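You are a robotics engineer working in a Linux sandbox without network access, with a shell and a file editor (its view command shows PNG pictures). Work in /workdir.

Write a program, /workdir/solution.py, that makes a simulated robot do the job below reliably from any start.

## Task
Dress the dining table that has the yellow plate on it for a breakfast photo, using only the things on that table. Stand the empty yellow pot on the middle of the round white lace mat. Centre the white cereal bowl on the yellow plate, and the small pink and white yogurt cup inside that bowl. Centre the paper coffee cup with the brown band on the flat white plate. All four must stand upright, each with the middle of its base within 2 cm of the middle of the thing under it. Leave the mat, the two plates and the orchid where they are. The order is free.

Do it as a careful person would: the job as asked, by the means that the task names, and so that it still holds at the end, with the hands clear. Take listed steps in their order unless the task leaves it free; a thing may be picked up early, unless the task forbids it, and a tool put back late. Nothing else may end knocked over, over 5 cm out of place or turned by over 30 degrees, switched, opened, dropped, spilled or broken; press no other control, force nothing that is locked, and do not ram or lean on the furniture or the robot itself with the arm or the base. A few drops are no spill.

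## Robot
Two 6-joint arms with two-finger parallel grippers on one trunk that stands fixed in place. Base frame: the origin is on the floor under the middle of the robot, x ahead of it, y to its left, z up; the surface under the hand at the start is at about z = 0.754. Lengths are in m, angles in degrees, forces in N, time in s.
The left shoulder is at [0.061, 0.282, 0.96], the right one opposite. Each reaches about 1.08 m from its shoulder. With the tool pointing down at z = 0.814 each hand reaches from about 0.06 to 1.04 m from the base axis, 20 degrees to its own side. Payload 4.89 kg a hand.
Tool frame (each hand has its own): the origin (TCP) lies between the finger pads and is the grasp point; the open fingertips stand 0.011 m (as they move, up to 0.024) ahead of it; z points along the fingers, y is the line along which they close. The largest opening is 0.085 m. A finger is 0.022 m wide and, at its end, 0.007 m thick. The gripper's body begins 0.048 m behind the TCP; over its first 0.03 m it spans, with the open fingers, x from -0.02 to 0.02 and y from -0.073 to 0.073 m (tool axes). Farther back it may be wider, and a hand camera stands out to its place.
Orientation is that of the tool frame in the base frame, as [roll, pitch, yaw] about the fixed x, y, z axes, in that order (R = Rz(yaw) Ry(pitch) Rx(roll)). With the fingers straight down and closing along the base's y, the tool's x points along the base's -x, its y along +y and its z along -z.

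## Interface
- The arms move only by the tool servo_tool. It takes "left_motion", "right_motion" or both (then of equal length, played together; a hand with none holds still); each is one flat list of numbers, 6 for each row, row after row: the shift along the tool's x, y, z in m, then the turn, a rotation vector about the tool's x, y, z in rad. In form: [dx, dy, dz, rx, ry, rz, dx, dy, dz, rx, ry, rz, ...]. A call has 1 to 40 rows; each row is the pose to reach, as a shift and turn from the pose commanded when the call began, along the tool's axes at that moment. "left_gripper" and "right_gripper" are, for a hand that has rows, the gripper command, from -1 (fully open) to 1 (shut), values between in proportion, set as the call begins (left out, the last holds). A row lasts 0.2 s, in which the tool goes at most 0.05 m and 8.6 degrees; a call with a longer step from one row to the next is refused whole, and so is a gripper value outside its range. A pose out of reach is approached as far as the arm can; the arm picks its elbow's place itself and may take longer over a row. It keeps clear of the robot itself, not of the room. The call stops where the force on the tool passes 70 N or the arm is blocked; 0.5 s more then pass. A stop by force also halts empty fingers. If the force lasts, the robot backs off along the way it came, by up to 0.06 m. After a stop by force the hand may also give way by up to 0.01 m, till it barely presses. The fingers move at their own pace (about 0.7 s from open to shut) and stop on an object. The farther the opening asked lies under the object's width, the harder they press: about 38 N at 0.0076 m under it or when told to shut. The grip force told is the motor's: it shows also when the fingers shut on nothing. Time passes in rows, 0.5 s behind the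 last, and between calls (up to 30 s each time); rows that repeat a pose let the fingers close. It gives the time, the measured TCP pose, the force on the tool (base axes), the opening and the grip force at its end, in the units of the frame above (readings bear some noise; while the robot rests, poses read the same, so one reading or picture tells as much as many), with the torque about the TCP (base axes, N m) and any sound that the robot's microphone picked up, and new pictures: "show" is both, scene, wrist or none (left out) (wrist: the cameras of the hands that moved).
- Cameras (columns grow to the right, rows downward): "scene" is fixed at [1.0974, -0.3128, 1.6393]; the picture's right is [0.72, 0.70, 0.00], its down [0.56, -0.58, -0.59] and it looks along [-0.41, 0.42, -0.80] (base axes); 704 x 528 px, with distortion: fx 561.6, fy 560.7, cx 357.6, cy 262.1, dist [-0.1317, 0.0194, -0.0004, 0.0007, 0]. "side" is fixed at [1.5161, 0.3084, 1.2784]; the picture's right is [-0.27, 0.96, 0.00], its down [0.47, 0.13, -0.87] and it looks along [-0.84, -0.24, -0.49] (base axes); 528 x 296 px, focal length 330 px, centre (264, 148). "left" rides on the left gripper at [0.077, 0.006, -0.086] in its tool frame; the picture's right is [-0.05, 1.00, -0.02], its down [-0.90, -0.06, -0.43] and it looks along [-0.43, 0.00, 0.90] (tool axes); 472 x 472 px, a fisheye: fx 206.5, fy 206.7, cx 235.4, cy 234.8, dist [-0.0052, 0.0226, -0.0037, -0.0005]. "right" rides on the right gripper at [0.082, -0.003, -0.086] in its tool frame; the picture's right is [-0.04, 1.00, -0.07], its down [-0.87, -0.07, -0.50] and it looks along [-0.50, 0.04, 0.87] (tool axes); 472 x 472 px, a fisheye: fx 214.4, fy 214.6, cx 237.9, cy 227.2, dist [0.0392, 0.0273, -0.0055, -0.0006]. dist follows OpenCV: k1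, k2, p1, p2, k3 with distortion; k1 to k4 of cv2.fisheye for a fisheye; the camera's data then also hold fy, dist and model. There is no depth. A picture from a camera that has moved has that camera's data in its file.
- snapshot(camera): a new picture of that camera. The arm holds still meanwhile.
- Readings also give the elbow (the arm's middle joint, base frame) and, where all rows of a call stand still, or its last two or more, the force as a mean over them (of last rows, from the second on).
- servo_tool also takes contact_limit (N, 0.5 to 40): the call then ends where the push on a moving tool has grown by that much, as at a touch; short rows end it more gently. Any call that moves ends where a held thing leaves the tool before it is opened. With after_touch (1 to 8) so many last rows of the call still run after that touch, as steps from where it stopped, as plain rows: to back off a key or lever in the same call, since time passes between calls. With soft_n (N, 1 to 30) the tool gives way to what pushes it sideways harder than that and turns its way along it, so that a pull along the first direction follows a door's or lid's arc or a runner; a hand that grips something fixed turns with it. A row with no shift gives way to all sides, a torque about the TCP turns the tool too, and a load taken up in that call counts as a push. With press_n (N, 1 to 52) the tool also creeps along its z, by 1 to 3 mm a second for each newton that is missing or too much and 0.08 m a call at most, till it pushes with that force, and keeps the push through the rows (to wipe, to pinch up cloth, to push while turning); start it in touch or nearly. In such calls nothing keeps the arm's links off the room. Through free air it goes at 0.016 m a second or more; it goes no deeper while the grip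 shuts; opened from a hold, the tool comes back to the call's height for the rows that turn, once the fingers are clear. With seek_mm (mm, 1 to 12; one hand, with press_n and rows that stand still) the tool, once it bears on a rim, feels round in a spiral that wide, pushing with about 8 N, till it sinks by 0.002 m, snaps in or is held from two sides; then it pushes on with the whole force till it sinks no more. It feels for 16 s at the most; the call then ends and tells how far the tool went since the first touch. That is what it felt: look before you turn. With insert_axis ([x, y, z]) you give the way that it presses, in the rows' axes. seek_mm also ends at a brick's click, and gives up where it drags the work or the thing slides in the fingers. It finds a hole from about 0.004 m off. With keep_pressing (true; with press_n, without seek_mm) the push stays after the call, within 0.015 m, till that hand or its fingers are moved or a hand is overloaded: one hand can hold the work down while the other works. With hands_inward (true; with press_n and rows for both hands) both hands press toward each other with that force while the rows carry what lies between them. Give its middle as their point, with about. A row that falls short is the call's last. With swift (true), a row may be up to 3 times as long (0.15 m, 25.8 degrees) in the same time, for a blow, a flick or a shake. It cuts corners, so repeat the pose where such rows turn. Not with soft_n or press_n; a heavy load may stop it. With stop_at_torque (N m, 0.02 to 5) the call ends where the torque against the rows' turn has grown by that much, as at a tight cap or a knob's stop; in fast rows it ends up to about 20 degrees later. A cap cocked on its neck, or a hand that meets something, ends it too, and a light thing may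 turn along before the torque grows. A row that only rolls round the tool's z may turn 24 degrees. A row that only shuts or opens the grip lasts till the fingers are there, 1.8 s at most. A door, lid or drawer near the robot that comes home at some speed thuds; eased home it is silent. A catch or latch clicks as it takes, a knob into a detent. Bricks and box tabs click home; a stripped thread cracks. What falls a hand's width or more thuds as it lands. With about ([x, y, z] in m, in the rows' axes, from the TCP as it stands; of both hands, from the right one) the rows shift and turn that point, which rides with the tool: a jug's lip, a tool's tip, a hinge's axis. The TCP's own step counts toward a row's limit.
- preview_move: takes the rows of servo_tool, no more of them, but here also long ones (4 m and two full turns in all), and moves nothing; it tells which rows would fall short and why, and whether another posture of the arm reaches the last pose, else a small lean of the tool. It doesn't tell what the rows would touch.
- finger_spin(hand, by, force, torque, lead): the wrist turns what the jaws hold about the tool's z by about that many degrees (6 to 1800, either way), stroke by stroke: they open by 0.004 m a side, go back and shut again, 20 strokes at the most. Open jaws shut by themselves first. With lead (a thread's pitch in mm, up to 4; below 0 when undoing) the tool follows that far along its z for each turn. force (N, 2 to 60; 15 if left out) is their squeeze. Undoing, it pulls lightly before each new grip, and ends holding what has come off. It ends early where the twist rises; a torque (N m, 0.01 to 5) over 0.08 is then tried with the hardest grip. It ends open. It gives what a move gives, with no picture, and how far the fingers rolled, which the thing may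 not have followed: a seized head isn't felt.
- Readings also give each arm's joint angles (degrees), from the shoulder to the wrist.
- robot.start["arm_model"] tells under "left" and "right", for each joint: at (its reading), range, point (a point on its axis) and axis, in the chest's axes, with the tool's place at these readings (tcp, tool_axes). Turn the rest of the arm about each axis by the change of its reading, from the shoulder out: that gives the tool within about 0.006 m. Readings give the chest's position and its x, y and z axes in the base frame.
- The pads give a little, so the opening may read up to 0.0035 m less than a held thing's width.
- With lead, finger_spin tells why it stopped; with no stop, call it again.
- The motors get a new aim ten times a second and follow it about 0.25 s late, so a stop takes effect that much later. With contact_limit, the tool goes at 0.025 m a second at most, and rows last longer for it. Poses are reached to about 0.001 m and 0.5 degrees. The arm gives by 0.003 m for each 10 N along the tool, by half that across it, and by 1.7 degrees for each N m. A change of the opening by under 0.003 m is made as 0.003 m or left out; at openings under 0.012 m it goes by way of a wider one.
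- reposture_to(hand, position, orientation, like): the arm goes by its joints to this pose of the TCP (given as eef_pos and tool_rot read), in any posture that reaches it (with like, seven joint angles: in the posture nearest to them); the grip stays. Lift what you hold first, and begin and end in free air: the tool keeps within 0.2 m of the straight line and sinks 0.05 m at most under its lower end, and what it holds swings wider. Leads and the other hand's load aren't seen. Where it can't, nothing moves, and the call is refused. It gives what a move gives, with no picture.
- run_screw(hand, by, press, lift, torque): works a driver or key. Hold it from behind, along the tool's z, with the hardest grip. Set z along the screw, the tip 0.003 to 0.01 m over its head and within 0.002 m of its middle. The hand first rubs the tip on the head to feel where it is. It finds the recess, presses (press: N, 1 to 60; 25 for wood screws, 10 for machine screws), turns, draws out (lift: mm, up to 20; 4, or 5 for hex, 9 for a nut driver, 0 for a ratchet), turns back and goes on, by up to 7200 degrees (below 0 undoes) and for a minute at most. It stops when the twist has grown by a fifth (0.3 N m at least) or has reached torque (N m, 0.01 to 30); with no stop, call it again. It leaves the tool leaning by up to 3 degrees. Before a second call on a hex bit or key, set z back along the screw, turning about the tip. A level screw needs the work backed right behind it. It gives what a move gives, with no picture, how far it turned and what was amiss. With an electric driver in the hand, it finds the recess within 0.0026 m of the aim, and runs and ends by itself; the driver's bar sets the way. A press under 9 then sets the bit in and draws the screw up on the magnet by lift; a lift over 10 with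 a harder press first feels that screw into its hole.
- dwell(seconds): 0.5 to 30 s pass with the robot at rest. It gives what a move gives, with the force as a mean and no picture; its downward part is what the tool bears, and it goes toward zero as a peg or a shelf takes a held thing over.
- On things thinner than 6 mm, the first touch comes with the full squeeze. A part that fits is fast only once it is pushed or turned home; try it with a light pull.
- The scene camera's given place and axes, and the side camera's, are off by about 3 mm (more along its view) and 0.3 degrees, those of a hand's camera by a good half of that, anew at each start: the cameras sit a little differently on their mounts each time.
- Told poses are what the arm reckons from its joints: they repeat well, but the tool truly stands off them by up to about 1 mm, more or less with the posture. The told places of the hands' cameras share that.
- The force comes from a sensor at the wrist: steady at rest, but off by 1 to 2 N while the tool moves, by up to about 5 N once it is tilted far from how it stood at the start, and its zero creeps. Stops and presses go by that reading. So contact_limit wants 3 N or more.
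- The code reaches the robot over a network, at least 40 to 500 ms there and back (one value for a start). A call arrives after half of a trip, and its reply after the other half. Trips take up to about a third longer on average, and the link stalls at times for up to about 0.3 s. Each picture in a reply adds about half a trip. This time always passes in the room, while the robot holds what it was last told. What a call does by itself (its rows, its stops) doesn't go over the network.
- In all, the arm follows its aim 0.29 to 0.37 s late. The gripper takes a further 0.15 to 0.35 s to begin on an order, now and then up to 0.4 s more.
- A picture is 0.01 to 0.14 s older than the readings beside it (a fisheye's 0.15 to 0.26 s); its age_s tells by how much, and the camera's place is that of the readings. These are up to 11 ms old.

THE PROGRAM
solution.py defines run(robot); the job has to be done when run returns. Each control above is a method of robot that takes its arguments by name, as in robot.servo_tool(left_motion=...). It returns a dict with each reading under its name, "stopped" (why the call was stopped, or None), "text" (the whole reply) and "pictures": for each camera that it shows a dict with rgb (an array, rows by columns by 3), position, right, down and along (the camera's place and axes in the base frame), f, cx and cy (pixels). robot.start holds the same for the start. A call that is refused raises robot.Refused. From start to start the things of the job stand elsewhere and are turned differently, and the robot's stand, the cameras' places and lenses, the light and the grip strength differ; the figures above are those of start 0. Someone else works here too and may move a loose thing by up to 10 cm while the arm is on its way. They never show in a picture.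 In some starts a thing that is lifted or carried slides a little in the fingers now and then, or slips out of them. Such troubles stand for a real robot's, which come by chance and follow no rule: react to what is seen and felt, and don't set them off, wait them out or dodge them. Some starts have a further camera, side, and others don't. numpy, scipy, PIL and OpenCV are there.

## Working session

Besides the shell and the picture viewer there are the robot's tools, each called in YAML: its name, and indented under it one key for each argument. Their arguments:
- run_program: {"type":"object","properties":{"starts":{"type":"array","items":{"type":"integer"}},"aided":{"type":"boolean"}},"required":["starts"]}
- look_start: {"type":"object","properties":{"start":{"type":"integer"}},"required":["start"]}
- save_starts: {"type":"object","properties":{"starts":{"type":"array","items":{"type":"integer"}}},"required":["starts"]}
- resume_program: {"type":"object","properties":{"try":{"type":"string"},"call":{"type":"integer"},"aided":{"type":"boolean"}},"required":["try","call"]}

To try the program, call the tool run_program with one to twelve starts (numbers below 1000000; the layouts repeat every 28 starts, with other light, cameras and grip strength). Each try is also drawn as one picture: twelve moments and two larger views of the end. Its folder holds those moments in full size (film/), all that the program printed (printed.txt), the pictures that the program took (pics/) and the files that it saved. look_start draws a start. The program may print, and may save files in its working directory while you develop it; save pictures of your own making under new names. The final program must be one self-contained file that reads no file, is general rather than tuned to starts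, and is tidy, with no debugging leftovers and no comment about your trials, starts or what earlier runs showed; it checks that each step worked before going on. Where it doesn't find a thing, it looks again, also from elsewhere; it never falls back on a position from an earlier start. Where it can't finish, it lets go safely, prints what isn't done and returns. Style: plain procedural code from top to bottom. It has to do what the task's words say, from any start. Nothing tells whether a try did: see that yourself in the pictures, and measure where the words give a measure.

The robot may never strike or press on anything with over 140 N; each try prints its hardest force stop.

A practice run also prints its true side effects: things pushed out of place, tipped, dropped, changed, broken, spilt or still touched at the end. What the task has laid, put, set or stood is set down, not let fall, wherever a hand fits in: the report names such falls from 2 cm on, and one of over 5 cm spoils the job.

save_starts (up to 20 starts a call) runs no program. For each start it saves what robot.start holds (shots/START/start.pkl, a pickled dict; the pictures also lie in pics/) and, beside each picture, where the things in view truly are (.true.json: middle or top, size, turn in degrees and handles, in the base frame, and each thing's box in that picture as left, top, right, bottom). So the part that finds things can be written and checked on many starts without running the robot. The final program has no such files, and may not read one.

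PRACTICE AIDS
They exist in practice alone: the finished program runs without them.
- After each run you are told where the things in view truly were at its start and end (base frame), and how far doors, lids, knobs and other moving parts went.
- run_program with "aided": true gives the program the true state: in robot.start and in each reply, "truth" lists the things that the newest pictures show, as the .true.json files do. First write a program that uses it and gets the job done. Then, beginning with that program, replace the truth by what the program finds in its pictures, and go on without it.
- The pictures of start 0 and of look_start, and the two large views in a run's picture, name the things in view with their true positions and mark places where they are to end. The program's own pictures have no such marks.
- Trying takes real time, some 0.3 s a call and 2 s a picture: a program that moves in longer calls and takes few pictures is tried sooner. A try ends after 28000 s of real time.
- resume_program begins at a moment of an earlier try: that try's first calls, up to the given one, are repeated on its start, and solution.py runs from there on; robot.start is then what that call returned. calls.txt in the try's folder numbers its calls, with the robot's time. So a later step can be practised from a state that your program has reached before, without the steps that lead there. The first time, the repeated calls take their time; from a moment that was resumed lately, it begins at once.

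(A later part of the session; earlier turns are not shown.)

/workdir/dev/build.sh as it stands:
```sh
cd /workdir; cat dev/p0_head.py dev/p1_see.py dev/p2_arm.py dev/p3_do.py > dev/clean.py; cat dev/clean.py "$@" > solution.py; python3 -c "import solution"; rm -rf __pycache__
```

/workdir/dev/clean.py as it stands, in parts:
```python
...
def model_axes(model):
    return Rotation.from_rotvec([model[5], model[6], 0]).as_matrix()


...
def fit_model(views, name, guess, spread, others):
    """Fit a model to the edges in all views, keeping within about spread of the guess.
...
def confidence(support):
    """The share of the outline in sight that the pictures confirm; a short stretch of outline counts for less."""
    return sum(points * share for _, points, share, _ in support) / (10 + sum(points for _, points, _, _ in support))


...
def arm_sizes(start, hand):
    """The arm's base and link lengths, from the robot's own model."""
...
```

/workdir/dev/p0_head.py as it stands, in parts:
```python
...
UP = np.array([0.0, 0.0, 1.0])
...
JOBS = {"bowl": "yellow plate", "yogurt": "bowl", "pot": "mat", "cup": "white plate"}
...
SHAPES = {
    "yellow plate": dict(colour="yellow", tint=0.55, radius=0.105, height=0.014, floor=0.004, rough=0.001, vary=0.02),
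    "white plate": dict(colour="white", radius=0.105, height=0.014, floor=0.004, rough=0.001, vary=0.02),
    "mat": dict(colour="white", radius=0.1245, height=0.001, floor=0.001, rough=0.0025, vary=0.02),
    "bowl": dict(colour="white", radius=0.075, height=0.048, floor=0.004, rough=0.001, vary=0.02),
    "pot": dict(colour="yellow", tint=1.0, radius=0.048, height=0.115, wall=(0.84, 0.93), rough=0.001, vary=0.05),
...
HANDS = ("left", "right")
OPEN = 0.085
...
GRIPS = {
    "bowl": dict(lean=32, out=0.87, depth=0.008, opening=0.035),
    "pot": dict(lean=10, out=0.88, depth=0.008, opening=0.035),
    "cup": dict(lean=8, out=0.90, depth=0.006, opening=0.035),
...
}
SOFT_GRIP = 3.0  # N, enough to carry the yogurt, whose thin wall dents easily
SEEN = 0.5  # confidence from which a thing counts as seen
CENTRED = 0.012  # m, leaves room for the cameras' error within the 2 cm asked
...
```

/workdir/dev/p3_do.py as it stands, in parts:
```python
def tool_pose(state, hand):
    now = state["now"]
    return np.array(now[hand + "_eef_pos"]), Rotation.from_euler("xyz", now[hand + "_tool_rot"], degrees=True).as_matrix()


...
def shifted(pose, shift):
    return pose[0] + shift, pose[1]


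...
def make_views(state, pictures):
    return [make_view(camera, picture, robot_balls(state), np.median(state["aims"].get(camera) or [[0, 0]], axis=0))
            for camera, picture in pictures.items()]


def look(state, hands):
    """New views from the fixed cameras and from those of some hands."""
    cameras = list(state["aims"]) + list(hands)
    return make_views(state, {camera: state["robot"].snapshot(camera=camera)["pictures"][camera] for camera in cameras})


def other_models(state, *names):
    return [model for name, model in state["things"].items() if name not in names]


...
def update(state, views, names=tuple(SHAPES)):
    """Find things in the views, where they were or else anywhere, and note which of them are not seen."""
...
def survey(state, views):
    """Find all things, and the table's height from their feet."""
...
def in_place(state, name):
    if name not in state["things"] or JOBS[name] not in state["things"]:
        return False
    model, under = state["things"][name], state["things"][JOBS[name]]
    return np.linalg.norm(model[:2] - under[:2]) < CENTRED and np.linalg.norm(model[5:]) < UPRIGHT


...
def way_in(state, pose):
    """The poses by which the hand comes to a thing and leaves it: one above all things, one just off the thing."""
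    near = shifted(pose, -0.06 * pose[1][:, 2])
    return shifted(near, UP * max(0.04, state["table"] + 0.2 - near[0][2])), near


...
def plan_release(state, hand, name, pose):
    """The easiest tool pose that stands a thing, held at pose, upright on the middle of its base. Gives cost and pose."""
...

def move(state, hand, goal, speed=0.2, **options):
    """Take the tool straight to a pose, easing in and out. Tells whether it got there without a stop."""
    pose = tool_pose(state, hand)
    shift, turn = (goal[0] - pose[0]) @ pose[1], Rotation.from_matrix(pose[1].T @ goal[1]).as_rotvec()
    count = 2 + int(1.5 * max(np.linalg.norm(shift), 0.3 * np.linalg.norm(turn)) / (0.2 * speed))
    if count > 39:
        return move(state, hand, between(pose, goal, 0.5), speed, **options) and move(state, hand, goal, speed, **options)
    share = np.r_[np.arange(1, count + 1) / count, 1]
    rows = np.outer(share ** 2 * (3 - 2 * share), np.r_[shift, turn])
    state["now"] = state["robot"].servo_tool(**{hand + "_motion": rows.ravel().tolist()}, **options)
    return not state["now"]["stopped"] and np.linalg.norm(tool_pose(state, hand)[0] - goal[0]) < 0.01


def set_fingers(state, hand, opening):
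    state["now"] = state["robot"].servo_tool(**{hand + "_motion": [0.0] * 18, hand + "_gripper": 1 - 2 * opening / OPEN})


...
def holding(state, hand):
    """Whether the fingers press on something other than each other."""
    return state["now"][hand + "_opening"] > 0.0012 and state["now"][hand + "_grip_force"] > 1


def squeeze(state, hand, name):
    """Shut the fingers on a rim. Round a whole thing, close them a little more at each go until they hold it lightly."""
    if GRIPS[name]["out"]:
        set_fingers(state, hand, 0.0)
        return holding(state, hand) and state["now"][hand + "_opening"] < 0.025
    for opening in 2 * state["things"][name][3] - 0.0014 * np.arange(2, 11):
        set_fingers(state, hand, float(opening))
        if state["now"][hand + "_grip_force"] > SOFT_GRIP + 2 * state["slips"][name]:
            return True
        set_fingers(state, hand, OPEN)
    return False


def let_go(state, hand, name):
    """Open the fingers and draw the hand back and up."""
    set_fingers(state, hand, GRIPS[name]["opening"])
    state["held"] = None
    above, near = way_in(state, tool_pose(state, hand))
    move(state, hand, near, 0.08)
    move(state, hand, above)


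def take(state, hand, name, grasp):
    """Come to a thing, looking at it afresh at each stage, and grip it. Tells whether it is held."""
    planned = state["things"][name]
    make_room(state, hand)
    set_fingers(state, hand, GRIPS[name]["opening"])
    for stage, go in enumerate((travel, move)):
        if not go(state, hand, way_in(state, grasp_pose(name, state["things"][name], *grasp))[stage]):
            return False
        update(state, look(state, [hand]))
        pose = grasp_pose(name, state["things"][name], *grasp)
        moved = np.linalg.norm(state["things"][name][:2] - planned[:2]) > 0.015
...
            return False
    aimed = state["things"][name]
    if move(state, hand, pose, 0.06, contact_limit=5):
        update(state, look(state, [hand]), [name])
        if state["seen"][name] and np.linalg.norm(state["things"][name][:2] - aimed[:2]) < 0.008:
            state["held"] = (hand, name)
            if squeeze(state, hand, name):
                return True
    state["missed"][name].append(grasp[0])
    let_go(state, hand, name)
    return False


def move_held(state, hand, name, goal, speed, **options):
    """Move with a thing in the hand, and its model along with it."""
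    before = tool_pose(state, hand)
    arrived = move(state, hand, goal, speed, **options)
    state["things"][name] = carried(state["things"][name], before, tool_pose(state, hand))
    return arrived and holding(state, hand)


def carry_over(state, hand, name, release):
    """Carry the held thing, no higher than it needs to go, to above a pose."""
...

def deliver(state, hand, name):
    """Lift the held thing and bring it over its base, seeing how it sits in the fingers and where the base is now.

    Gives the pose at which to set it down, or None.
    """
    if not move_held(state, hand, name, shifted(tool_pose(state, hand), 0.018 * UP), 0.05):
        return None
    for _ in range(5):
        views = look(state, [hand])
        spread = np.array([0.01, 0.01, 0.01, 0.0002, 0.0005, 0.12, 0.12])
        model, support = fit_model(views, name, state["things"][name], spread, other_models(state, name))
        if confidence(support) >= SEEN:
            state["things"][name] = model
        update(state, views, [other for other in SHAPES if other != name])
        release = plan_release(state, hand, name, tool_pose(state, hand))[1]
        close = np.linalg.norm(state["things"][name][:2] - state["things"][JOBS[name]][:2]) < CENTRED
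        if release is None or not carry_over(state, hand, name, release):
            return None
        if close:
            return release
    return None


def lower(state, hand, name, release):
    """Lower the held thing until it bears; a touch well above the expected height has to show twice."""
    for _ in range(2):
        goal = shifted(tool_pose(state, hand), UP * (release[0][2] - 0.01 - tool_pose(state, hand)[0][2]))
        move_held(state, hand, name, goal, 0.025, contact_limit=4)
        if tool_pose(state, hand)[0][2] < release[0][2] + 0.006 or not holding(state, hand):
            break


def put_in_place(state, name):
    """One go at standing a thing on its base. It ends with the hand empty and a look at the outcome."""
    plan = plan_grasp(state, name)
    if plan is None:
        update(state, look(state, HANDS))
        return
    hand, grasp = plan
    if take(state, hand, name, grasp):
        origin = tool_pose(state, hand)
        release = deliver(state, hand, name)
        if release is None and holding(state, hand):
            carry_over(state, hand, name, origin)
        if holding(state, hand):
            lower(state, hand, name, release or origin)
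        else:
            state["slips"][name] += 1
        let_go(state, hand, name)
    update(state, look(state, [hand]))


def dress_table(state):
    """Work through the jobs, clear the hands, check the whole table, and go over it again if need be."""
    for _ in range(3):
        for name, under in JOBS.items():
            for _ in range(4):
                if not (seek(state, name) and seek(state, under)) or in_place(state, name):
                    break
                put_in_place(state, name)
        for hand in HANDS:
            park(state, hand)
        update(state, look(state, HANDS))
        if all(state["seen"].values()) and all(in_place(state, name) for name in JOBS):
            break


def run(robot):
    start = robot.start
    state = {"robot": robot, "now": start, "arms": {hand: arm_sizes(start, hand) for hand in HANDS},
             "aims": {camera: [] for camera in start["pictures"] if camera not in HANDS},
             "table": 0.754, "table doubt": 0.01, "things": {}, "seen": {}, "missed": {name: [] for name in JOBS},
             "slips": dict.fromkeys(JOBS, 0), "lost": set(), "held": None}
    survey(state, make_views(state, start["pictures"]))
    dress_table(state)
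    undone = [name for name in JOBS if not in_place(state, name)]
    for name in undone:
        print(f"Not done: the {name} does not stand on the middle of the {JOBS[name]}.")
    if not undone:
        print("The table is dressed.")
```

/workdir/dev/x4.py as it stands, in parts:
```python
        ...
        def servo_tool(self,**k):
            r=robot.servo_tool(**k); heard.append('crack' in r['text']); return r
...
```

View /workdir/dev/v.png

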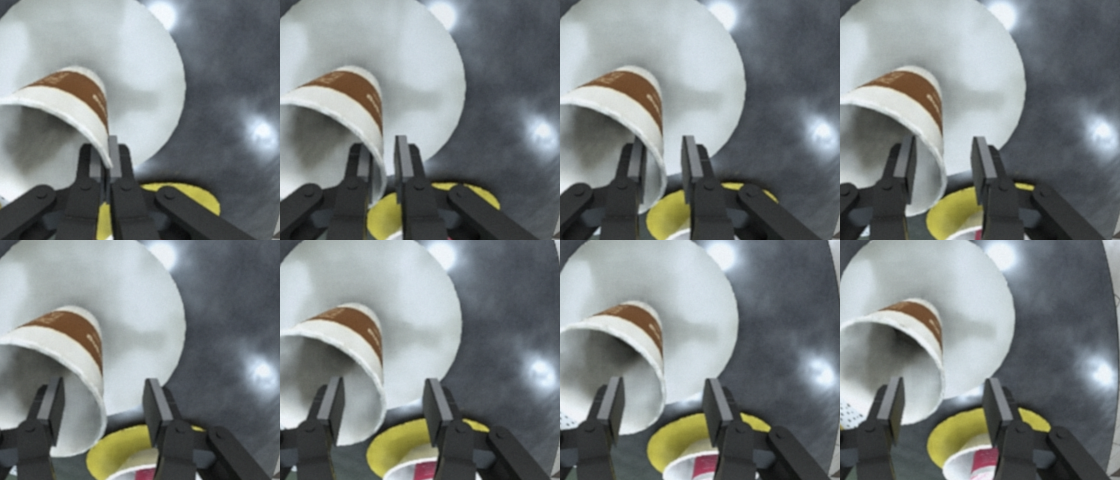

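```bash
cd /workdir && python3 - <<'E'
h=open('dev/p0_head.py').read()
h=h.replace("SOFT_GRIP = 3.0  # N, enough to carry the yogurt, whose thin wall dents easily","STRONG_JAWS = 55.0  # N, full grip force from which the jaws can crush the yogurt")
open('dev/p0_head.py','w').write(h)
s=open('dev/p3_do.py').read()
def rep(a,b):
    global s
    assert s.count(a)==1,a
    s=s.replace(a,b)
def cut(a,b,new):
    global s
    i=s.index(a); j=s.index(b) if b else len(s); s=s[:i]+new+s[j:]
rep('''def move(state, hand, goal,''','''def servo(state, hand, rows, **options):
    state["now"] = state["robot"].servo_tool(**{hand + "_motion": rows.ravel().tolist()}, **options)
    if state["now"].get("heard"):
        print(f"Something may have come to harm; the microphone heard: {state['now']['heard']}.")


def move(state, hand, goal,''')
rep('''    rows = np.outer(share ** 2 * (3 - 2 * share), np.r_[shift, turn])
    state["now"] = state["robot"].servo_tool(**{hand + "_motion": rows.ravel().tolist()}, **options)
''','''    servo(state, hand, np.outer(share ** 2 * (3 - 2 * share), np.r_[shift, turn]), **options)
''')
rep('''    state["now"] = state["robot"].servo_tool(**{hand + "_motion": [0.0] * 18, hand + "_gripper": 1 - 2 * opening / OPEN})''',
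'''    servo(state, hand, np.zeros((3, 6)), **{hand + "_gripper": float(1 - 2 * min(opening, OPEN) / OPEN)})''')
cut('def squeeze(','def take(','''def squeeze(state, hand, name):
    """Grip a thing, and tell whether it is held.

    A rim is pinched shut. Round a whole thing the fingers close afresh, a little more each time, until they press
    enough: strong jaws with the least force that carries it, and harder after each slip.
    """
    if GRIPS[name]["out"]:
        set_fingers(state, hand, 0.0)
        state["strong"] = state["now"][hand + "_grip_force"] > STRONG_JAWS
        return holding(state, hand) and state["now"][hand + "_opening"] < 0.025
    step, enough = (0.0005, 1.7) if state["strong"] else (0.0015, 6.0)
    for opening in 2 * state["things"][name][3] - np.arange(0, 0.016, step):
        set_fingers(state, hand, opening)
        if state["now"][hand + "_grip_force"] > enough + 1.5 * min(state["slips"][name], 4):
            return True
        set_fingers(state, hand, opening + 10 * step)
    return False


def let_go(state, hand, name):
    """Open the fingers, at first only so far that they still fence the thing in, and draw the hand back and up."""
    set_fingers(state, hand, state["now"][hand + "_opening"] + 0.01)
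    set_fingers(state, hand, GRIPS[name]["opening"])
    state["held"] = None
    above, near = way_in(state, tool_pose(state, hand))
    move(state, hand, near, 0.08)
    move(state, hand, above)


''')
rep('''    return arrived and holding(state, hand)
''','''    return arrived
''')
cut('def deliver(','def lower(','''def over_rim(state, hand, name):
    """How far the TCP is above a thing's rim."""
    model = state["things"][name]
    return (tool_pose(state, hand)[0] - model[:3]) @ model_axes(model)[:, 2] - model[4]


def check_hold(state, hand, name):
    """See how a thing sits in the fingers and where the others are now. Tells whether it is felt or seen to be held."""
    views = look(state, [hand])
    spread = np.array([0.01, 0.01, 0.01, 0.0002, 0.0005, 0.12, 0.12])
    model, support = fit_model(views, name, state["things"][name], spread, other_models(state, name))
    seen = confidence(support) >= SEEN
    if seen:
        state["things"][name] = model
    update(state, views, [other for other in SHAPES if other != name])
    return holding(state, hand) or (seen and over_rim(state, hand, name) < 0.011)


def deliver(state, hand, name):
    """Lift a thing a little and, if it stays in the fingers, bring it over its base.

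    Gives the pose at which to set it down, or None.
    """
    lifted = move_held(state, hand, name, shifted(tool_pose(state, hand), 0.018 * UP), 0.05)
    if not lifted or not check_hold(state, hand, name) or over_rim(state, hand, name) > 0.007:
        return None
    for _ in range(5):
        release = plan_release(state, hand, name, tool_pose(state, hand))[1]
        close = np.linalg.norm(state["things"][name][:2] - state["things"][JOBS[name]][:2]) < CENTRED
        if release is None or not carry_over(state, hand, name, release):
            break
        if close:
            return release
        if not check_hold(state, hand, name):
            break
    return None


''')
cut('''        if release is None and holding(state, hand):''','''        let_go(state, hand, name)
    update(state, look(state, [hand]))''','''        if release is not None:
            lower(state, hand, name, release)
        else:
            state["slips"][name] += 1
            if check_hold(state, hand, name):
                carry_over(state, hand, name, origin)
                lower(state, hand, name, origin)
''')
cut('def run(',None,'''def run(robot):
    start = robot.start
    state = {
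        "robot": robot,
        "now": start,  # the newest readings
        "arms": {hand: arm_sizes(start, hand) for hand in HANDS},
        "aims": {camera: [] for camera in start["pictures"] if camera not in HANDS},  # fixed cameras' errors (px)
        "table": 0.754,  # its nominal height, until the pictures tell better
        "table doubt": 0.01,
        "things": {},  # each thing's model where it was last seen
        "seen": {},  # whether the newest look confirmed it
        "lost": set(),  # things being sought all over the table
        "missed": {name: [] for name in JOBS},  # angles at which a grasp failed
        "slips": dict.fromkeys(JOBS, 0),
        "strong": True,  # whether the jaws could crush the yogurt
        "held": None,  # the hand and what it grips
    }
    survey(state, make_views(state, start["pictures"]))
    try:
        dress_table(state)
    except robot.Refused as refusal:
        print(f"The robot refused a call: {refusal}")
        if state["held"]:
            hand, name = state["held"]
            lower(state, hand, name, shifted(tool_pose(state, hand), UP * (state["table"] - state["things"][name][2])))
            let_go(state, hand, name)
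    undone = [name for name in JOBS if not in_place(state, name)]
    for name in undone:
        print(f"Not done: the {name} is not seen to stand upright on the middle of the {JOBS[name]}.")
    if not undone:
        print("The table is dressed.")
''')
rep('''    if name not in state["things"] or JOBS[name] not in state["things"]:
        return False
''','''    """Whether a thing is seen to stand upright on the middle of its base."""
    if not (state["seen"][name] and state["seen"][JOBS[name]]):
        return False
''')
rep('''        if all(state["seen"].values()) and all(in_place(state, name) for name in JOBS):''','''        if all(in_place(state, name) for name in JOBS):''')
open('dev/p3_do.py','w').write(s)
E
grep -n "def dress_table" -A16 dev/p3_do.py
```

```text
425:def dress_table(state):
426-    """Work through the jobs, clear the hands, check the whole table, and go over it again if need be."""
427-    for _ in range(3):
428-        for name, under in JOBS.items():
429-            for _ in range(4):
430-                if not (seek(state, name) and seek(state, under)) or in_place(state, name):
431-                    break
432-                put_in_place(state, name)
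433-        for hand in HANDS:
434-            park(state, hand)
435-        update(state, look(state, HANDS))
436-        if all(in_place(state, name) for name in JOBS):
437-            break
438-
439-
440-def run(robot):
441-    start = robot.start
```

```bash
cd /workdir && cat dev/build.sh && cat dev/p0_head.py && cat dev/p3_do.py
```

```text
cd /workdir; cat dev/p0_head.py dev/p1_see.py dev/p2_arm.py dev/p3_do.py > dev/clean.py; cat dev/clean.py "$@" > solution.py; python3 -c "import solution"; rm -rf __pycache__
"""Dress the breakfast table: bowl on the yellow plate, yogurt in the bowl, pot on the mat, cup on the white plate.

Every thing is a round shape whose outline is fitted to the edges in the pictures of all cameras.
Open things are pinched by the rim, the yogurt is taken gently round its top, and all are set down by touch.
"""
import itertools

import cv2
import numpy as np
from scipy.spatial.transform import Rotation

UP = np.array([0.0, 0.0, 1.0])
DOWN = np.diag([-1.0, 1.0, -1.0])  # the tool's axes with the fingers straight down

# What goes on what, in the order of work.
JOBS = {"bowl": "yellow plate", "yogurt": "bowl", "pot": "mat", "cup": "white plate"}

# Usual sizes (m), refined from the pictures. floor: height of the surface that bears another thing.
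# wall: radius at the foot and under the lip, as shares of the rim's. band: colour, and its ends as shares of the height.
# rough: how far the outline strays from the model. vary: share by which the size may differ.
SHAPES = {
    "yellow plate": dict(colour="yellow", tint=0.55, radius=0.105, height=0.014, floor=0.004, rough=0.001, vary=0.02),
    "white plate": dict(colour="white", radius=0.105, height=0.014, floor=0.004, rough=0.001, vary=0.02),
    "mat": dict(colour="white", radius=0.1245, height=0.001, floor=0.001, rough=0.0025, vary=0.02),
    "bowl": dict(colour="white", radius=0.075, height=0.048, floor=0.004, rough=0.001, vary=0.02),
    "pot": dict(colour="yellow", tint=1.0, radius=0.048, height=0.115, wall=(0.84, 0.93), rough=0.001, vary=0.05),
    "cup": dict(colour="white", radius=0.0445, height=0.108, wall=(0.63, 0.97), band=("brown", 0.2, 0.745),
                rough=0.001, vary=0.02),
    "yogurt": dict(colour="white", radius=0.035, height=0.061, wall=(0.74, 0.93), band=("pink", 0.16, 0.81),
                   rough=0.001, vary=0.02),
}

HANDS = ("left", "right")
OPEN = 0.085
# Balls (x, y, z, radius in the tool frame) that cover the palm, the flange and the hand camera.
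GRIPPER_BODY = [[0, 0, -0.09, 0.041], [0, 0, -0.135, 0.043], [0, 0, -0.185, 0.045], [0.088, 0, -0.1, 0.028]]

# lean: slant of the pinched wall (degrees). out: the grasp point's share of the rim's radius. depth: its way under the rim.
GRIPS = {
    "bowl": dict(lean=32, out=0.87, depth=0.008, opening=0.035),
    "pot": dict(lean=10, out=0.88, depth=0.008, opening=0.035),
    "cup": dict(lean=8, out=0.90, depth=0.006, opening=0.035),
    "yogurt": dict(lean=0, out=0.0, depth=-0.002, opening=OPEN),
}
STRONG_JAWS = 55.0  # N, full grip force from which the jaws can crush the yogurt
SEEN = 0.5  # confidence from which a thing counts as seen
CENTRED = 0.012  # m, leaves room for the cameras' error within the 2 cm asked
UPRIGHT = np.radians(8)


def tool_pose(state, hand):
    now = state["now"]
    return np.array(now[hand + "_eef_pos"]), Rotation.from_euler("xyz", now[hand + "_tool_rot"], degrees=True).as_matrix()


def robot_balls(state):
    return np.vstack([posture(state["arms"][hand], tool_pose(state, hand), state["now"][hand + "_opening"])[2]
                      for hand in HANDS])


def wrist_roll(state, hand, pose):
    return posture(state["arms"][hand], pose, OPEN)[1]


def shifted(pose, shift):
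    return pose[0] + shift, pose[1]


def between(first, last, share):
    turn = Rotation.from_matrix(first[1].T @ last[1]).as_rotvec()
    return first[0] + share * (last[0] - first[0]), first[1] @ Rotation.from_rotvec(share * turn).as_matrix()


def carried(model, before, after):
    """A held thing's model once the tool has gone from one pose to another."""
    swing = after[1] @ before[1].T
    axis = swing @ model_axes(model)[:, 2]
    tilt = np.cross(UP, axis) / np.sinc(np.arccos(np.clip(axis[2], -0.999, 1)) / np.pi)
    return np.r_[after[0] + swing @ (model[:3] - before[0]), model[3:5], tilt[:2]]


# ---------------------------------------------------------------- keeping track of the things

def make_views(state, pictures):
    return [make_view(camera, picture, robot_balls(state), np.median(state["aims"].get(camera) or [[0, 0]], axis=0))
            for camera, picture in pictures.items()]


def look(state, hands):
    """New views from the fixed cameras and from those of some hands."""
    cameras = list(state["aims"]) + list(hands)
    return make_views(state, {camera: state["robot"].snapshot(camera=camera)["pictures"][camera] for camera in cameras})


def other_models(state, *names):
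    return [model for name, model in state["things"].items() if name not in names]


def fit_standing(state, views, name, place):
    """Fit a thing that stands near a place, on the table or on whatever lies there."""
    shape = SHAPES[name]
    level, doubt, tilt = state["table"], state["table doubt"], 0.002
    for under, model in state["things"].items():
        away = np.linalg.norm(model[:2] - place[:2])
        if name in JOBS and under != name and "floor" in SHAPES[under] and away < model[3] + 0.7 * shape["radius"]:
            level = max(level, model[2] + SHAPES[under]["floor"])
            if away > 0.2 * model[3]:
                doubt, tilt = 0.006, 0.15
    spread = np.r_[0.03, 0.03, doubt, shape["radius"] * shape["vary"], shape["height"] * shape["vary"], tilt, tilt]
    return fit_model(views, name, new_model(name, np.r_[place[:2], level]), spread, other_models(state, name))


def learn_aims(state, support):
    """Where a hand's camera saw a thing well, note how far the fixed cameras were off."""
    good = [(view, shift) for view, points, share, shift in support if points > 40 and share > 0.8]
    if any(view["camera"] in HANDS for view, _ in good):
        for view, shift in good:
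            if view["camera"] not in HANDS:
                state["aims"][view["camera"]].append(view["aim"] + shift)


def credit(state, name, fit):
    """The confidence in a fit, less what it loses for lying farther from the last sighting than things get moved."""
    model, support = fit
    jump = 0 if name in state["lost"] else np.linalg.norm(model[:2] - state["things"].get(name, model)[:2])
    return confidence(support) - 0.15 * ramp(jump, 0.01, 0.025) - 0.4 * ramp(jump, 0.12, 0.3)


def update(state, views, names=tuple(SHAPES)):
    """Find things in the views, where they were or else anywhere, and note which of them are not seen."""
    for name in names:
        fits = [fit_standing(state, views, name, state["things"][name])] if name in state["things"] else []
        if not fits or credit(state, name, fits[0]) < 0.75:
            fits += [fit_standing(state, views, name, place) for place in likely_places(views, name, state["table"])]
        model, support = max(fits, key=lambda fit: credit(state, name, fit))
        state["seen"][name] = credit(state, name, (model, support)) >= SEEN
        if state["seen"][name]:
            state["things"][name] = model
            learn_aims(state, support)


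def survey(state, views):
    """Find all things, and the table's height from their feet."""
    update(state, views)
    update(state, views)
    if len(state["things"]) >= 3:
        state["table"] = np.median([model[2] for model in state["things"].values()])
        state["table doubt"] = 0.002


def in_place(state, name):
    """Whether a thing is seen to stand upright on the middle of its base."""
    if not (state["seen"][name] and state["seen"][JOBS[name]]):
        return False
    model, under = state["things"][name], state["things"][JOBS[name]]
    return np.linalg.norm(model[:2] - under[:2]) < CENTRED and np.linalg.norm(model[5:]) < UPRIGHT


# ---------------------------------------------------------------- planning

def clearance(balls, models):
    """The least gap between balls and the models, taken as solid cylinders."""
    gaps = [np.ones(len(balls))]
    for model in models:
        x, y, z = ((balls[:, :3] - model[:3]) @ model_axes(model)).T
        gaps.append(np.hypot(np.maximum(np.hypot(x, y) - model[3], 0), z - np.clip(z, 0, model[4])))
    return (np.min(gaps, axis=0) - balls[:, 3]).min()


def way_in(state, pose):
    """The poses by which the hand comes to a thing and leaves it: one above all things, one just off the thing."""
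    near = shifted(pose, -0.06 * pose[1][:, 2])
    return shifted(near, UP * max(0.04, state["table"] + 0.2 - near[0][2])), near


def strain(state, hand, name, pose):
    """How awkward it is to take or leave a thing at a pose; infinite where it is out of reach or too tight."""
    worst = 0.0
    for step in (pose,) + way_in(state, pose):
        stretch, roll, balls = posture(state["arms"][hand], step, GRIPS[name]["opening"])
        if not 0.38 < stretch < 0.993 or abs(roll) > 160 or step[1][2, 2] > -0.4:
            return np.inf
        gap = clearance(balls, other_models(state, name, JOBS[name]))
        if gap < 0.0 or (balls[:, 2] - balls[:, 3]).min() < state["table"] - 0.004:
            return np.inf
        worst = max(worst, 2 * ramp(stretch, 0.9, 1.0) ** 2 + ramp(stretch, 0.55, 0.38) ** 2
                    + 3 * ramp(gap, 0.035, 0.0) ** 2 + 0.3 * (roll / 160) ** 2)
    return worst


def grasp_pose(name, model, around, pitch, flip):
    """The tool's pose on a thing: at an angle around its rim, and pitched about the line on which the fingers close."""
    grip = GRIPS[name]
    along_wall = Rotation.from_euler("ZYZ", [around, 180 + grip["lean"], 90], degrees=True)
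    axes = (along_wall * Rotation.from_euler("YZ", [pitch, flip], degrees=True)).as_matrix()
    mark = np.array([[np.radians(around), grip["out"], 1 - grip["depth"] / model[4]]])
    return model_points(model, mark)[0], model_axes(model) @ axes


def plan_release(state, hand, name, pose):
    """The easiest tool pose that stands a thing, held at pose, upright on the middle of its base. Gives cost and pose."""
    model = state["things"][name]
    goal = state["things"][JOBS[name]][:3] + UP * SHAPES[JOBS[name]]["floor"]
    best = (np.inf, None)
    for turn in range(-105, 106, 15):
        swing = Rotation.from_euler("z", turn, degrees=True).as_matrix() @ model_axes(model).T
        release = (goal + swing @ (pose[0] - model[:3]), swing @ pose[1])
        cost = strain(state, hand, name, release) + abs(turn) / 200
        if cost < best[0] and abs(wrist_roll(state, hand, release) - wrist_roll(state, hand, pose)) < 140:
            best = (cost, release)
    return best


def plan_grasp(state, name):
    """The hand and the grasp (around, pitch, flip) that suit both ends of the way best, or None."""
    options = []
    for hand in HANDS:
        for grasp in itertools.product(range(0, 360, 15), range(-50, 51, 10), (0, 180)):
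            pose = grasp_pose(name, state["things"][name], *grasp)
            cost = strain(state, hand, name, pose) + (grasp[1] / 40) ** 2
            cost += sum(abs((grasp[0] - around + 180) % 360 - 180) < 25 for around in state["missed"][name])
            options.append((cost, hand, grasp, pose))
    least, best = np.inf, None
    for cost, hand, grasp, pose in sorted(options, key=lambda option: option[0]):
        if cost >= least:
            break
        cost += plan_release(state, hand, name, pose)[0]
        if cost < least:
            least, best = cost, (hand, grasp)
    return best


def carry_height(state, hand, name, release):
    """The lowest TCP height at which the arm and what it holds pass clear of everything on the way."""
    pose = tool_pose(state, hand)
    around = np.linspace(0, 2 * np.pi, 16, endpoint=False)
    hull = np.vstack([mark_rows(around, 0.85, 0), mark_rows(around, 1, 1)])
    height = release[0][2] + 0.02
    for share in np.linspace(0, 1, 15):
        place, axes = between(pose, release, share)
        while height < state["table"] + 0.3:
            step = (np.r_[place[:2], height], axes)
            load = np.c_[model_points(carried(state["things"][name], pose, step), hull), np.zeros(len(hull))]
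            balls = posture(state["arms"][hand], step, state["now"][hand + "_opening"])[2]
            if clearance(np.vstack([balls, load]), other_models(state, name)) > 0.015:
                break
            height += 0.003
    return height


# ---------------------------------------------------------------- moving

def servo(state, hand, rows, **options):
    state["now"] = state["robot"].servo_tool(**{hand + "_motion": rows.ravel().tolist()}, **options)
    if state["now"].get("heard"):
        print(f"Something may have come to harm; the microphone heard: {state['now']['heard']}.")


def move(state, hand, goal, speed=0.2, **options):
    """Take the tool straight to a pose, easing in and out. Tells whether it got there without a stop."""
    pose = tool_pose(state, hand)
    shift, turn = (goal[0] - pose[0]) @ pose[1], Rotation.from_matrix(pose[1].T @ goal[1]).as_rotvec()
    count = 2 + int(1.5 * max(np.linalg.norm(shift), 0.3 * np.linalg.norm(turn)) / (0.2 * speed))
    if count > 39:
        return move(state, hand, between(pose, goal, 0.5), speed, **options) and move(state, hand, goal, speed, **options)
    share = np.r_[np.arange(1, count + 1) / count, 1]
    servo(state, hand, np.outer(share ** 2 * (3 - 2 * share), np.r_[shift, turn]), **options)
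    return not state["now"]["stopped"] and np.linalg.norm(tool_pose(state, hand)[0] - goal[0]) < 0.01


def set_fingers(state, hand, opening):
    servo(state, hand, np.zeros((3, 6)), **{hand + "_gripper": float(1 - 2 * min(opening, OPEN) / OPEN)})


def travel(state, hand, goal):
    """Take the empty hand to a pose above all things, turning the wrist the way that its joint allows."""
    pose = tool_pose(state, hand)
    if pose[0][2] < state["table"] + 0.18:
        move(state, hand, shifted(pose, UP * (state["table"] + 0.2 - pose[0][2])), 0.12)
        pose = tool_pose(state, hand)
    first, last = wrist_roll(state, hand, pose), wrist_roll(state, hand, goal)
    if abs(first - last) > 90:
        middle = ((pose[0] + goal[0]) / 2, DOWN)
        roll = Rotation.from_euler("z", (first + last) / 2 - wrist_roll(state, hand, middle), degrees=True)
        move(state, hand, (middle[0], DOWN @ roll.as_matrix()))
    return move(state, hand, goal)


def park(state, hand):
    """Take a hand to its own side, out of the other's way."""
    base = state["arms"][hand]["base"]
    place = np.array([base[0] + 0.42, 1.15 * base[1], state["table"] + 0.33])
    if np.linalg.norm(tool_pose(state, hand)[0] - place) > 0.02:
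        travel(state, hand, (place, DOWN))


def make_room(state, hand):
    park(state, HANDS[1 - HANDS.index(hand)])


def look_from(state, hand, heading, distance):
    """Views with one hand held high over the table, on a heading (rad) and at a distance from its arm's base."""
    place = state["arms"][hand]["base"][:2] + np.clip(distance, 0.55, 0.85) * np.array([np.cos(heading), np.sin(heading)])
    axes = Rotation.from_euler("yz", [np.radians(-20), heading]).as_matrix() @ DOWN
    make_room(state, hand)
    travel(state, hand, (np.r_[place, state["table"] + 0.27], axes))
    return look(state, [hand])


def seek(state, name):
    """Look from other places for a thing that is not seen: first where it last was, then all over the table."""
    if name in state["things"]:
        ways = {hand: state["things"][name][:2] - state["arms"][hand]["base"][:2] for hand in HANDS}
        hand = min(HANDS, key=lambda hand: np.linalg.norm(ways[hand]))
        x, y = ways[hand]
        for aside in (-0.12, 0.18):
            if not state["seen"][name]:
                update(state, look_from(state, hand, np.arctan2(y, x) + aside, np.hypot(x, y) - 0.06))
    for heading, hand in itertools.product((-0.3, 0.3), HANDS):
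        if not state["seen"][name]:
            state["lost"].add(name)
            update(state, look_from(state, hand, heading, 0.7))
    state["lost"].discard(name)
    return state["seen"][name]


# ---------------------------------------------------------------- taking, carrying, setting down

def holding(state, hand):
    """Whether the fingers press on something other than each other."""
    return state["now"][hand + "_opening"] > 0.0012 and state["now"][hand + "_grip_force"] > 1


def squeeze(state, hand, name):
    """Grip a thing, and tell whether it is held.

    A rim is pinched shut. Round a whole thing the fingers close afresh, a little more each time, until they press
    enough: strong jaws with the least force that carries it, and harder after each slip.
    """
    if GRIPS[name]["out"]:
        set_fingers(state, hand, 0.0)
        state["strong"] = state["now"][hand + "_grip_force"] > STRONG_JAWS
        return holding(state, hand) and state["now"][hand + "_opening"] < 0.025
    step, enough = (0.0005, 1.7) if state["strong"] else (0.0015, 6.0)
    for opening in 2 * state["things"][name][3] - np.arange(0, 0.016, step):
        set_fingers(state, hand, opening)
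        if state["now"][hand + "_grip_force"] > enough + 1.5 * min(state["slips"][name], 4):
            return True
        set_fingers(state, hand, opening + 10 * step)
    return False


def let_go(state, hand, name):
    """Open the fingers, at first only so far that they still fence the thing in, and draw the hand back and up."""
    set_fingers(state, hand, state["now"][hand + "_opening"] + 0.01)
    set_fingers(state, hand, GRIPS[name]["opening"])
    state["held"] = None
    above, near = way_in(state, tool_pose(state, hand))
    move(state, hand, near, 0.08)
    move(state, hand, above)


def take(state, hand, name, grasp):
    """Come to a thing, looking at it afresh at each stage, and grip it. Tells whether it is held."""
    planned = state["things"][name]
    make_room(state, hand)
    set_fingers(state, hand, GRIPS[name]["opening"])
    for stage, go in enumerate((travel, move)):
        if not go(state, hand, way_in(state, grasp_pose(name, state["things"][name], *grasp))[stage]):
            return False
        update(state, look(state, [hand]))
        pose = grasp_pose(name, state["things"][name], *grasp)
        moved = np.linalg.norm(state["things"][name][:2] - planned[:2]) > 0.015
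        if moved or not state["seen"][name] or in_place(state, name) or np.isinf(strain(state, hand, name, pose)):
            return False
    aimed = state["things"][name]
    if move(state, hand, pose, 0.06, contact_limit=5):
        update(state, look(state, [hand]), [name])
        if state["seen"][name] and np.linalg.norm(state["things"][name][:2] - aimed[:2]) < 0.008:
            state["held"] = (hand, name)
            if squeeze(state, hand, name):
                return True
    state["missed"][name].append(grasp[0])
    let_go(state, hand, name)
    return False


def move_held(state, hand, name, goal, speed, **options):
    """Move with a thing in the hand, and its model along with it."""
    before = tool_pose(state, hand)
    arrived = move(state, hand, goal, speed, **options)
    state["things"][name] = carried(state["things"][name], before, tool_pose(state, hand))
    return arrived


def carry_over(state, hand, name, release):
    """Carry the held thing, no higher than it needs to go, to above a pose."""
    height = carry_height(state, hand, name, release)
    place, axes = tool_pose(state, hand)
    if height > place[2] + 0.003 and not move_held(state, hand, name, (np.r_[place[:2], height], axes), 0.1):
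        return False
    return move_held(state, hand, name, (np.r_[release[0][:2], height], release[1]), 0.12)


def over_rim(state, hand, name):
    """How far the TCP is above a thing's rim."""
    model = state["things"][name]
    return (tool_pose(state, hand)[0] - model[:3]) @ model_axes(model)[:, 2] - model[4]


def check_hold(state, hand, name):
    """See how a thing sits in the fingers and where the others are now. Tells whether it is felt or seen to be held."""
    views = look(state, [hand])
    spread = np.array([0.01, 0.01, 0.01, 0.0002, 0.0005, 0.12, 0.12])
    model, support = fit_model(views, name, state["things"][name], spread, other_models(state, name))
    seen = confidence(support) >= SEEN
    if seen:
        state["things"][name] = model
    update(state, views, [other for other in SHAPES if other != name])
    return holding(state, hand) or (seen and over_rim(state, hand, name) < 0.011)


def deliver(state, hand, name):
    """Lift a thing a little and, if it stays in the fingers, bring it over its base.

    Gives the pose at which to set it down, or None.
    """
    lifted = move_held(state, hand, name, shifted(tool_pose(state, hand), 0.018 * UP), 0.05)
    if not lifted or not check_hold(state, hand, name) or over_rim(state, hand, name) > 0.007:
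        return None
    for _ in range(5):
        release = plan_release(state, hand, name, tool_pose(state, hand))[1]
        close = np.linalg.norm(state["things"][name][:2] - state["things"][JOBS[name]][:2]) < CENTRED
        if release is None or not carry_over(state, hand, name, release):
            break
        if close:
            return release
        if not check_hold(state, hand, name):
            break
    return None


def lower(state, hand, name, release):
    """Lower the held thing until it bears; a touch well above the expected height has to show twice."""
    for _ in range(2):
        goal = shifted(tool_pose(state, hand), UP * (release[0][2] - 0.01 - tool_pose(state, hand)[0][2]))
        move_held(state, hand, name, goal, 0.025, contact_limit=4)
        if tool_pose(state, hand)[0][2] < release[0][2] + 0.006 or not holding(state, hand):
            break


def put_in_place(state, name):
    """One go at standing a thing on its base. It ends with the hand empty and a look at the outcome."""
    plan = plan_grasp(state, name)
    if plan is None:
        update(state, look(state, HANDS))
        return
    hand, grasp = plan
    if take(state, hand, name, grasp):
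        origin = tool_pose(state, hand)
        release = deliver(state, hand, name)
        if release is not None:
            lower(state, hand, name, release)
        else:
            state["slips"][name] += 1
            if check_hold(state, hand, name):
                carry_over(state, hand, name, origin)
                lower(state, hand, name, origin)
        let_go(state, hand, name)
    update(state, look(state, [hand]))


def dress_table(state):
    """Work through the jobs, clear the hands, check the whole table, and go over it again if need be."""
    for _ in range(3):
        for name, under in JOBS.items():
            for _ in range(4):
                if not (seek(state, name) and seek(state, under)) or in_place(state, name):
                    break
                put_in_place(state, name)
        for hand in HANDS:
            park(state, hand)
        update(state, look(state, HANDS))
        if all(in_place(state, name) for name in JOBS):
            break


def run(robot):
    start = robot.start
    state = {
        "robot": robot,
        "now": start,  # the newest readings
        "arms": {hand: arm_sizes(start, hand) for hand in HANDS},
        "aims": {camera: [] for camera in start["pictures"] if camera not in HANDS},  # fixed cameras' errors (px)
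        "table": 0.754,  # its nominal height, until the pictures tell better
        "table doubt": 0.01,
        "things": {},  # each thing's model where it was last seen
        "seen": {},  # whether the newest look confirmed it
        "lost": set(),  # things being sought all over the table
        "missed": {name: [] for name in JOBS},  # angles at which a grasp failed
        "slips": dict.fromkeys(JOBS, 0),
        "strong": True,  # whether the jaws could crush the yogurt
        "held": None,  # the hand and what it grips
    }
    survey(state, make_views(state, start["pictures"]))
    try:
        dress_table(state)
    except robot.Refused as refusal:
        print(f"The robot refused a call: {refusal}")
        if state["held"]:
            hand, name = state["held"]
            lower(state, hand, name, shifted(tool_pose(state, hand), UP * (state["table"] - state["things"][name][2])))
            let_go(state, hand, name)
    undone = [name for name in JOBS if not in_place(state, name)]
    for name in undone:
        print(f"Not done: the {name} is not seen to stand upright on the middle of the {JOBS[name]}.")
    if not undone:
        print("The table is dressed.")
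```

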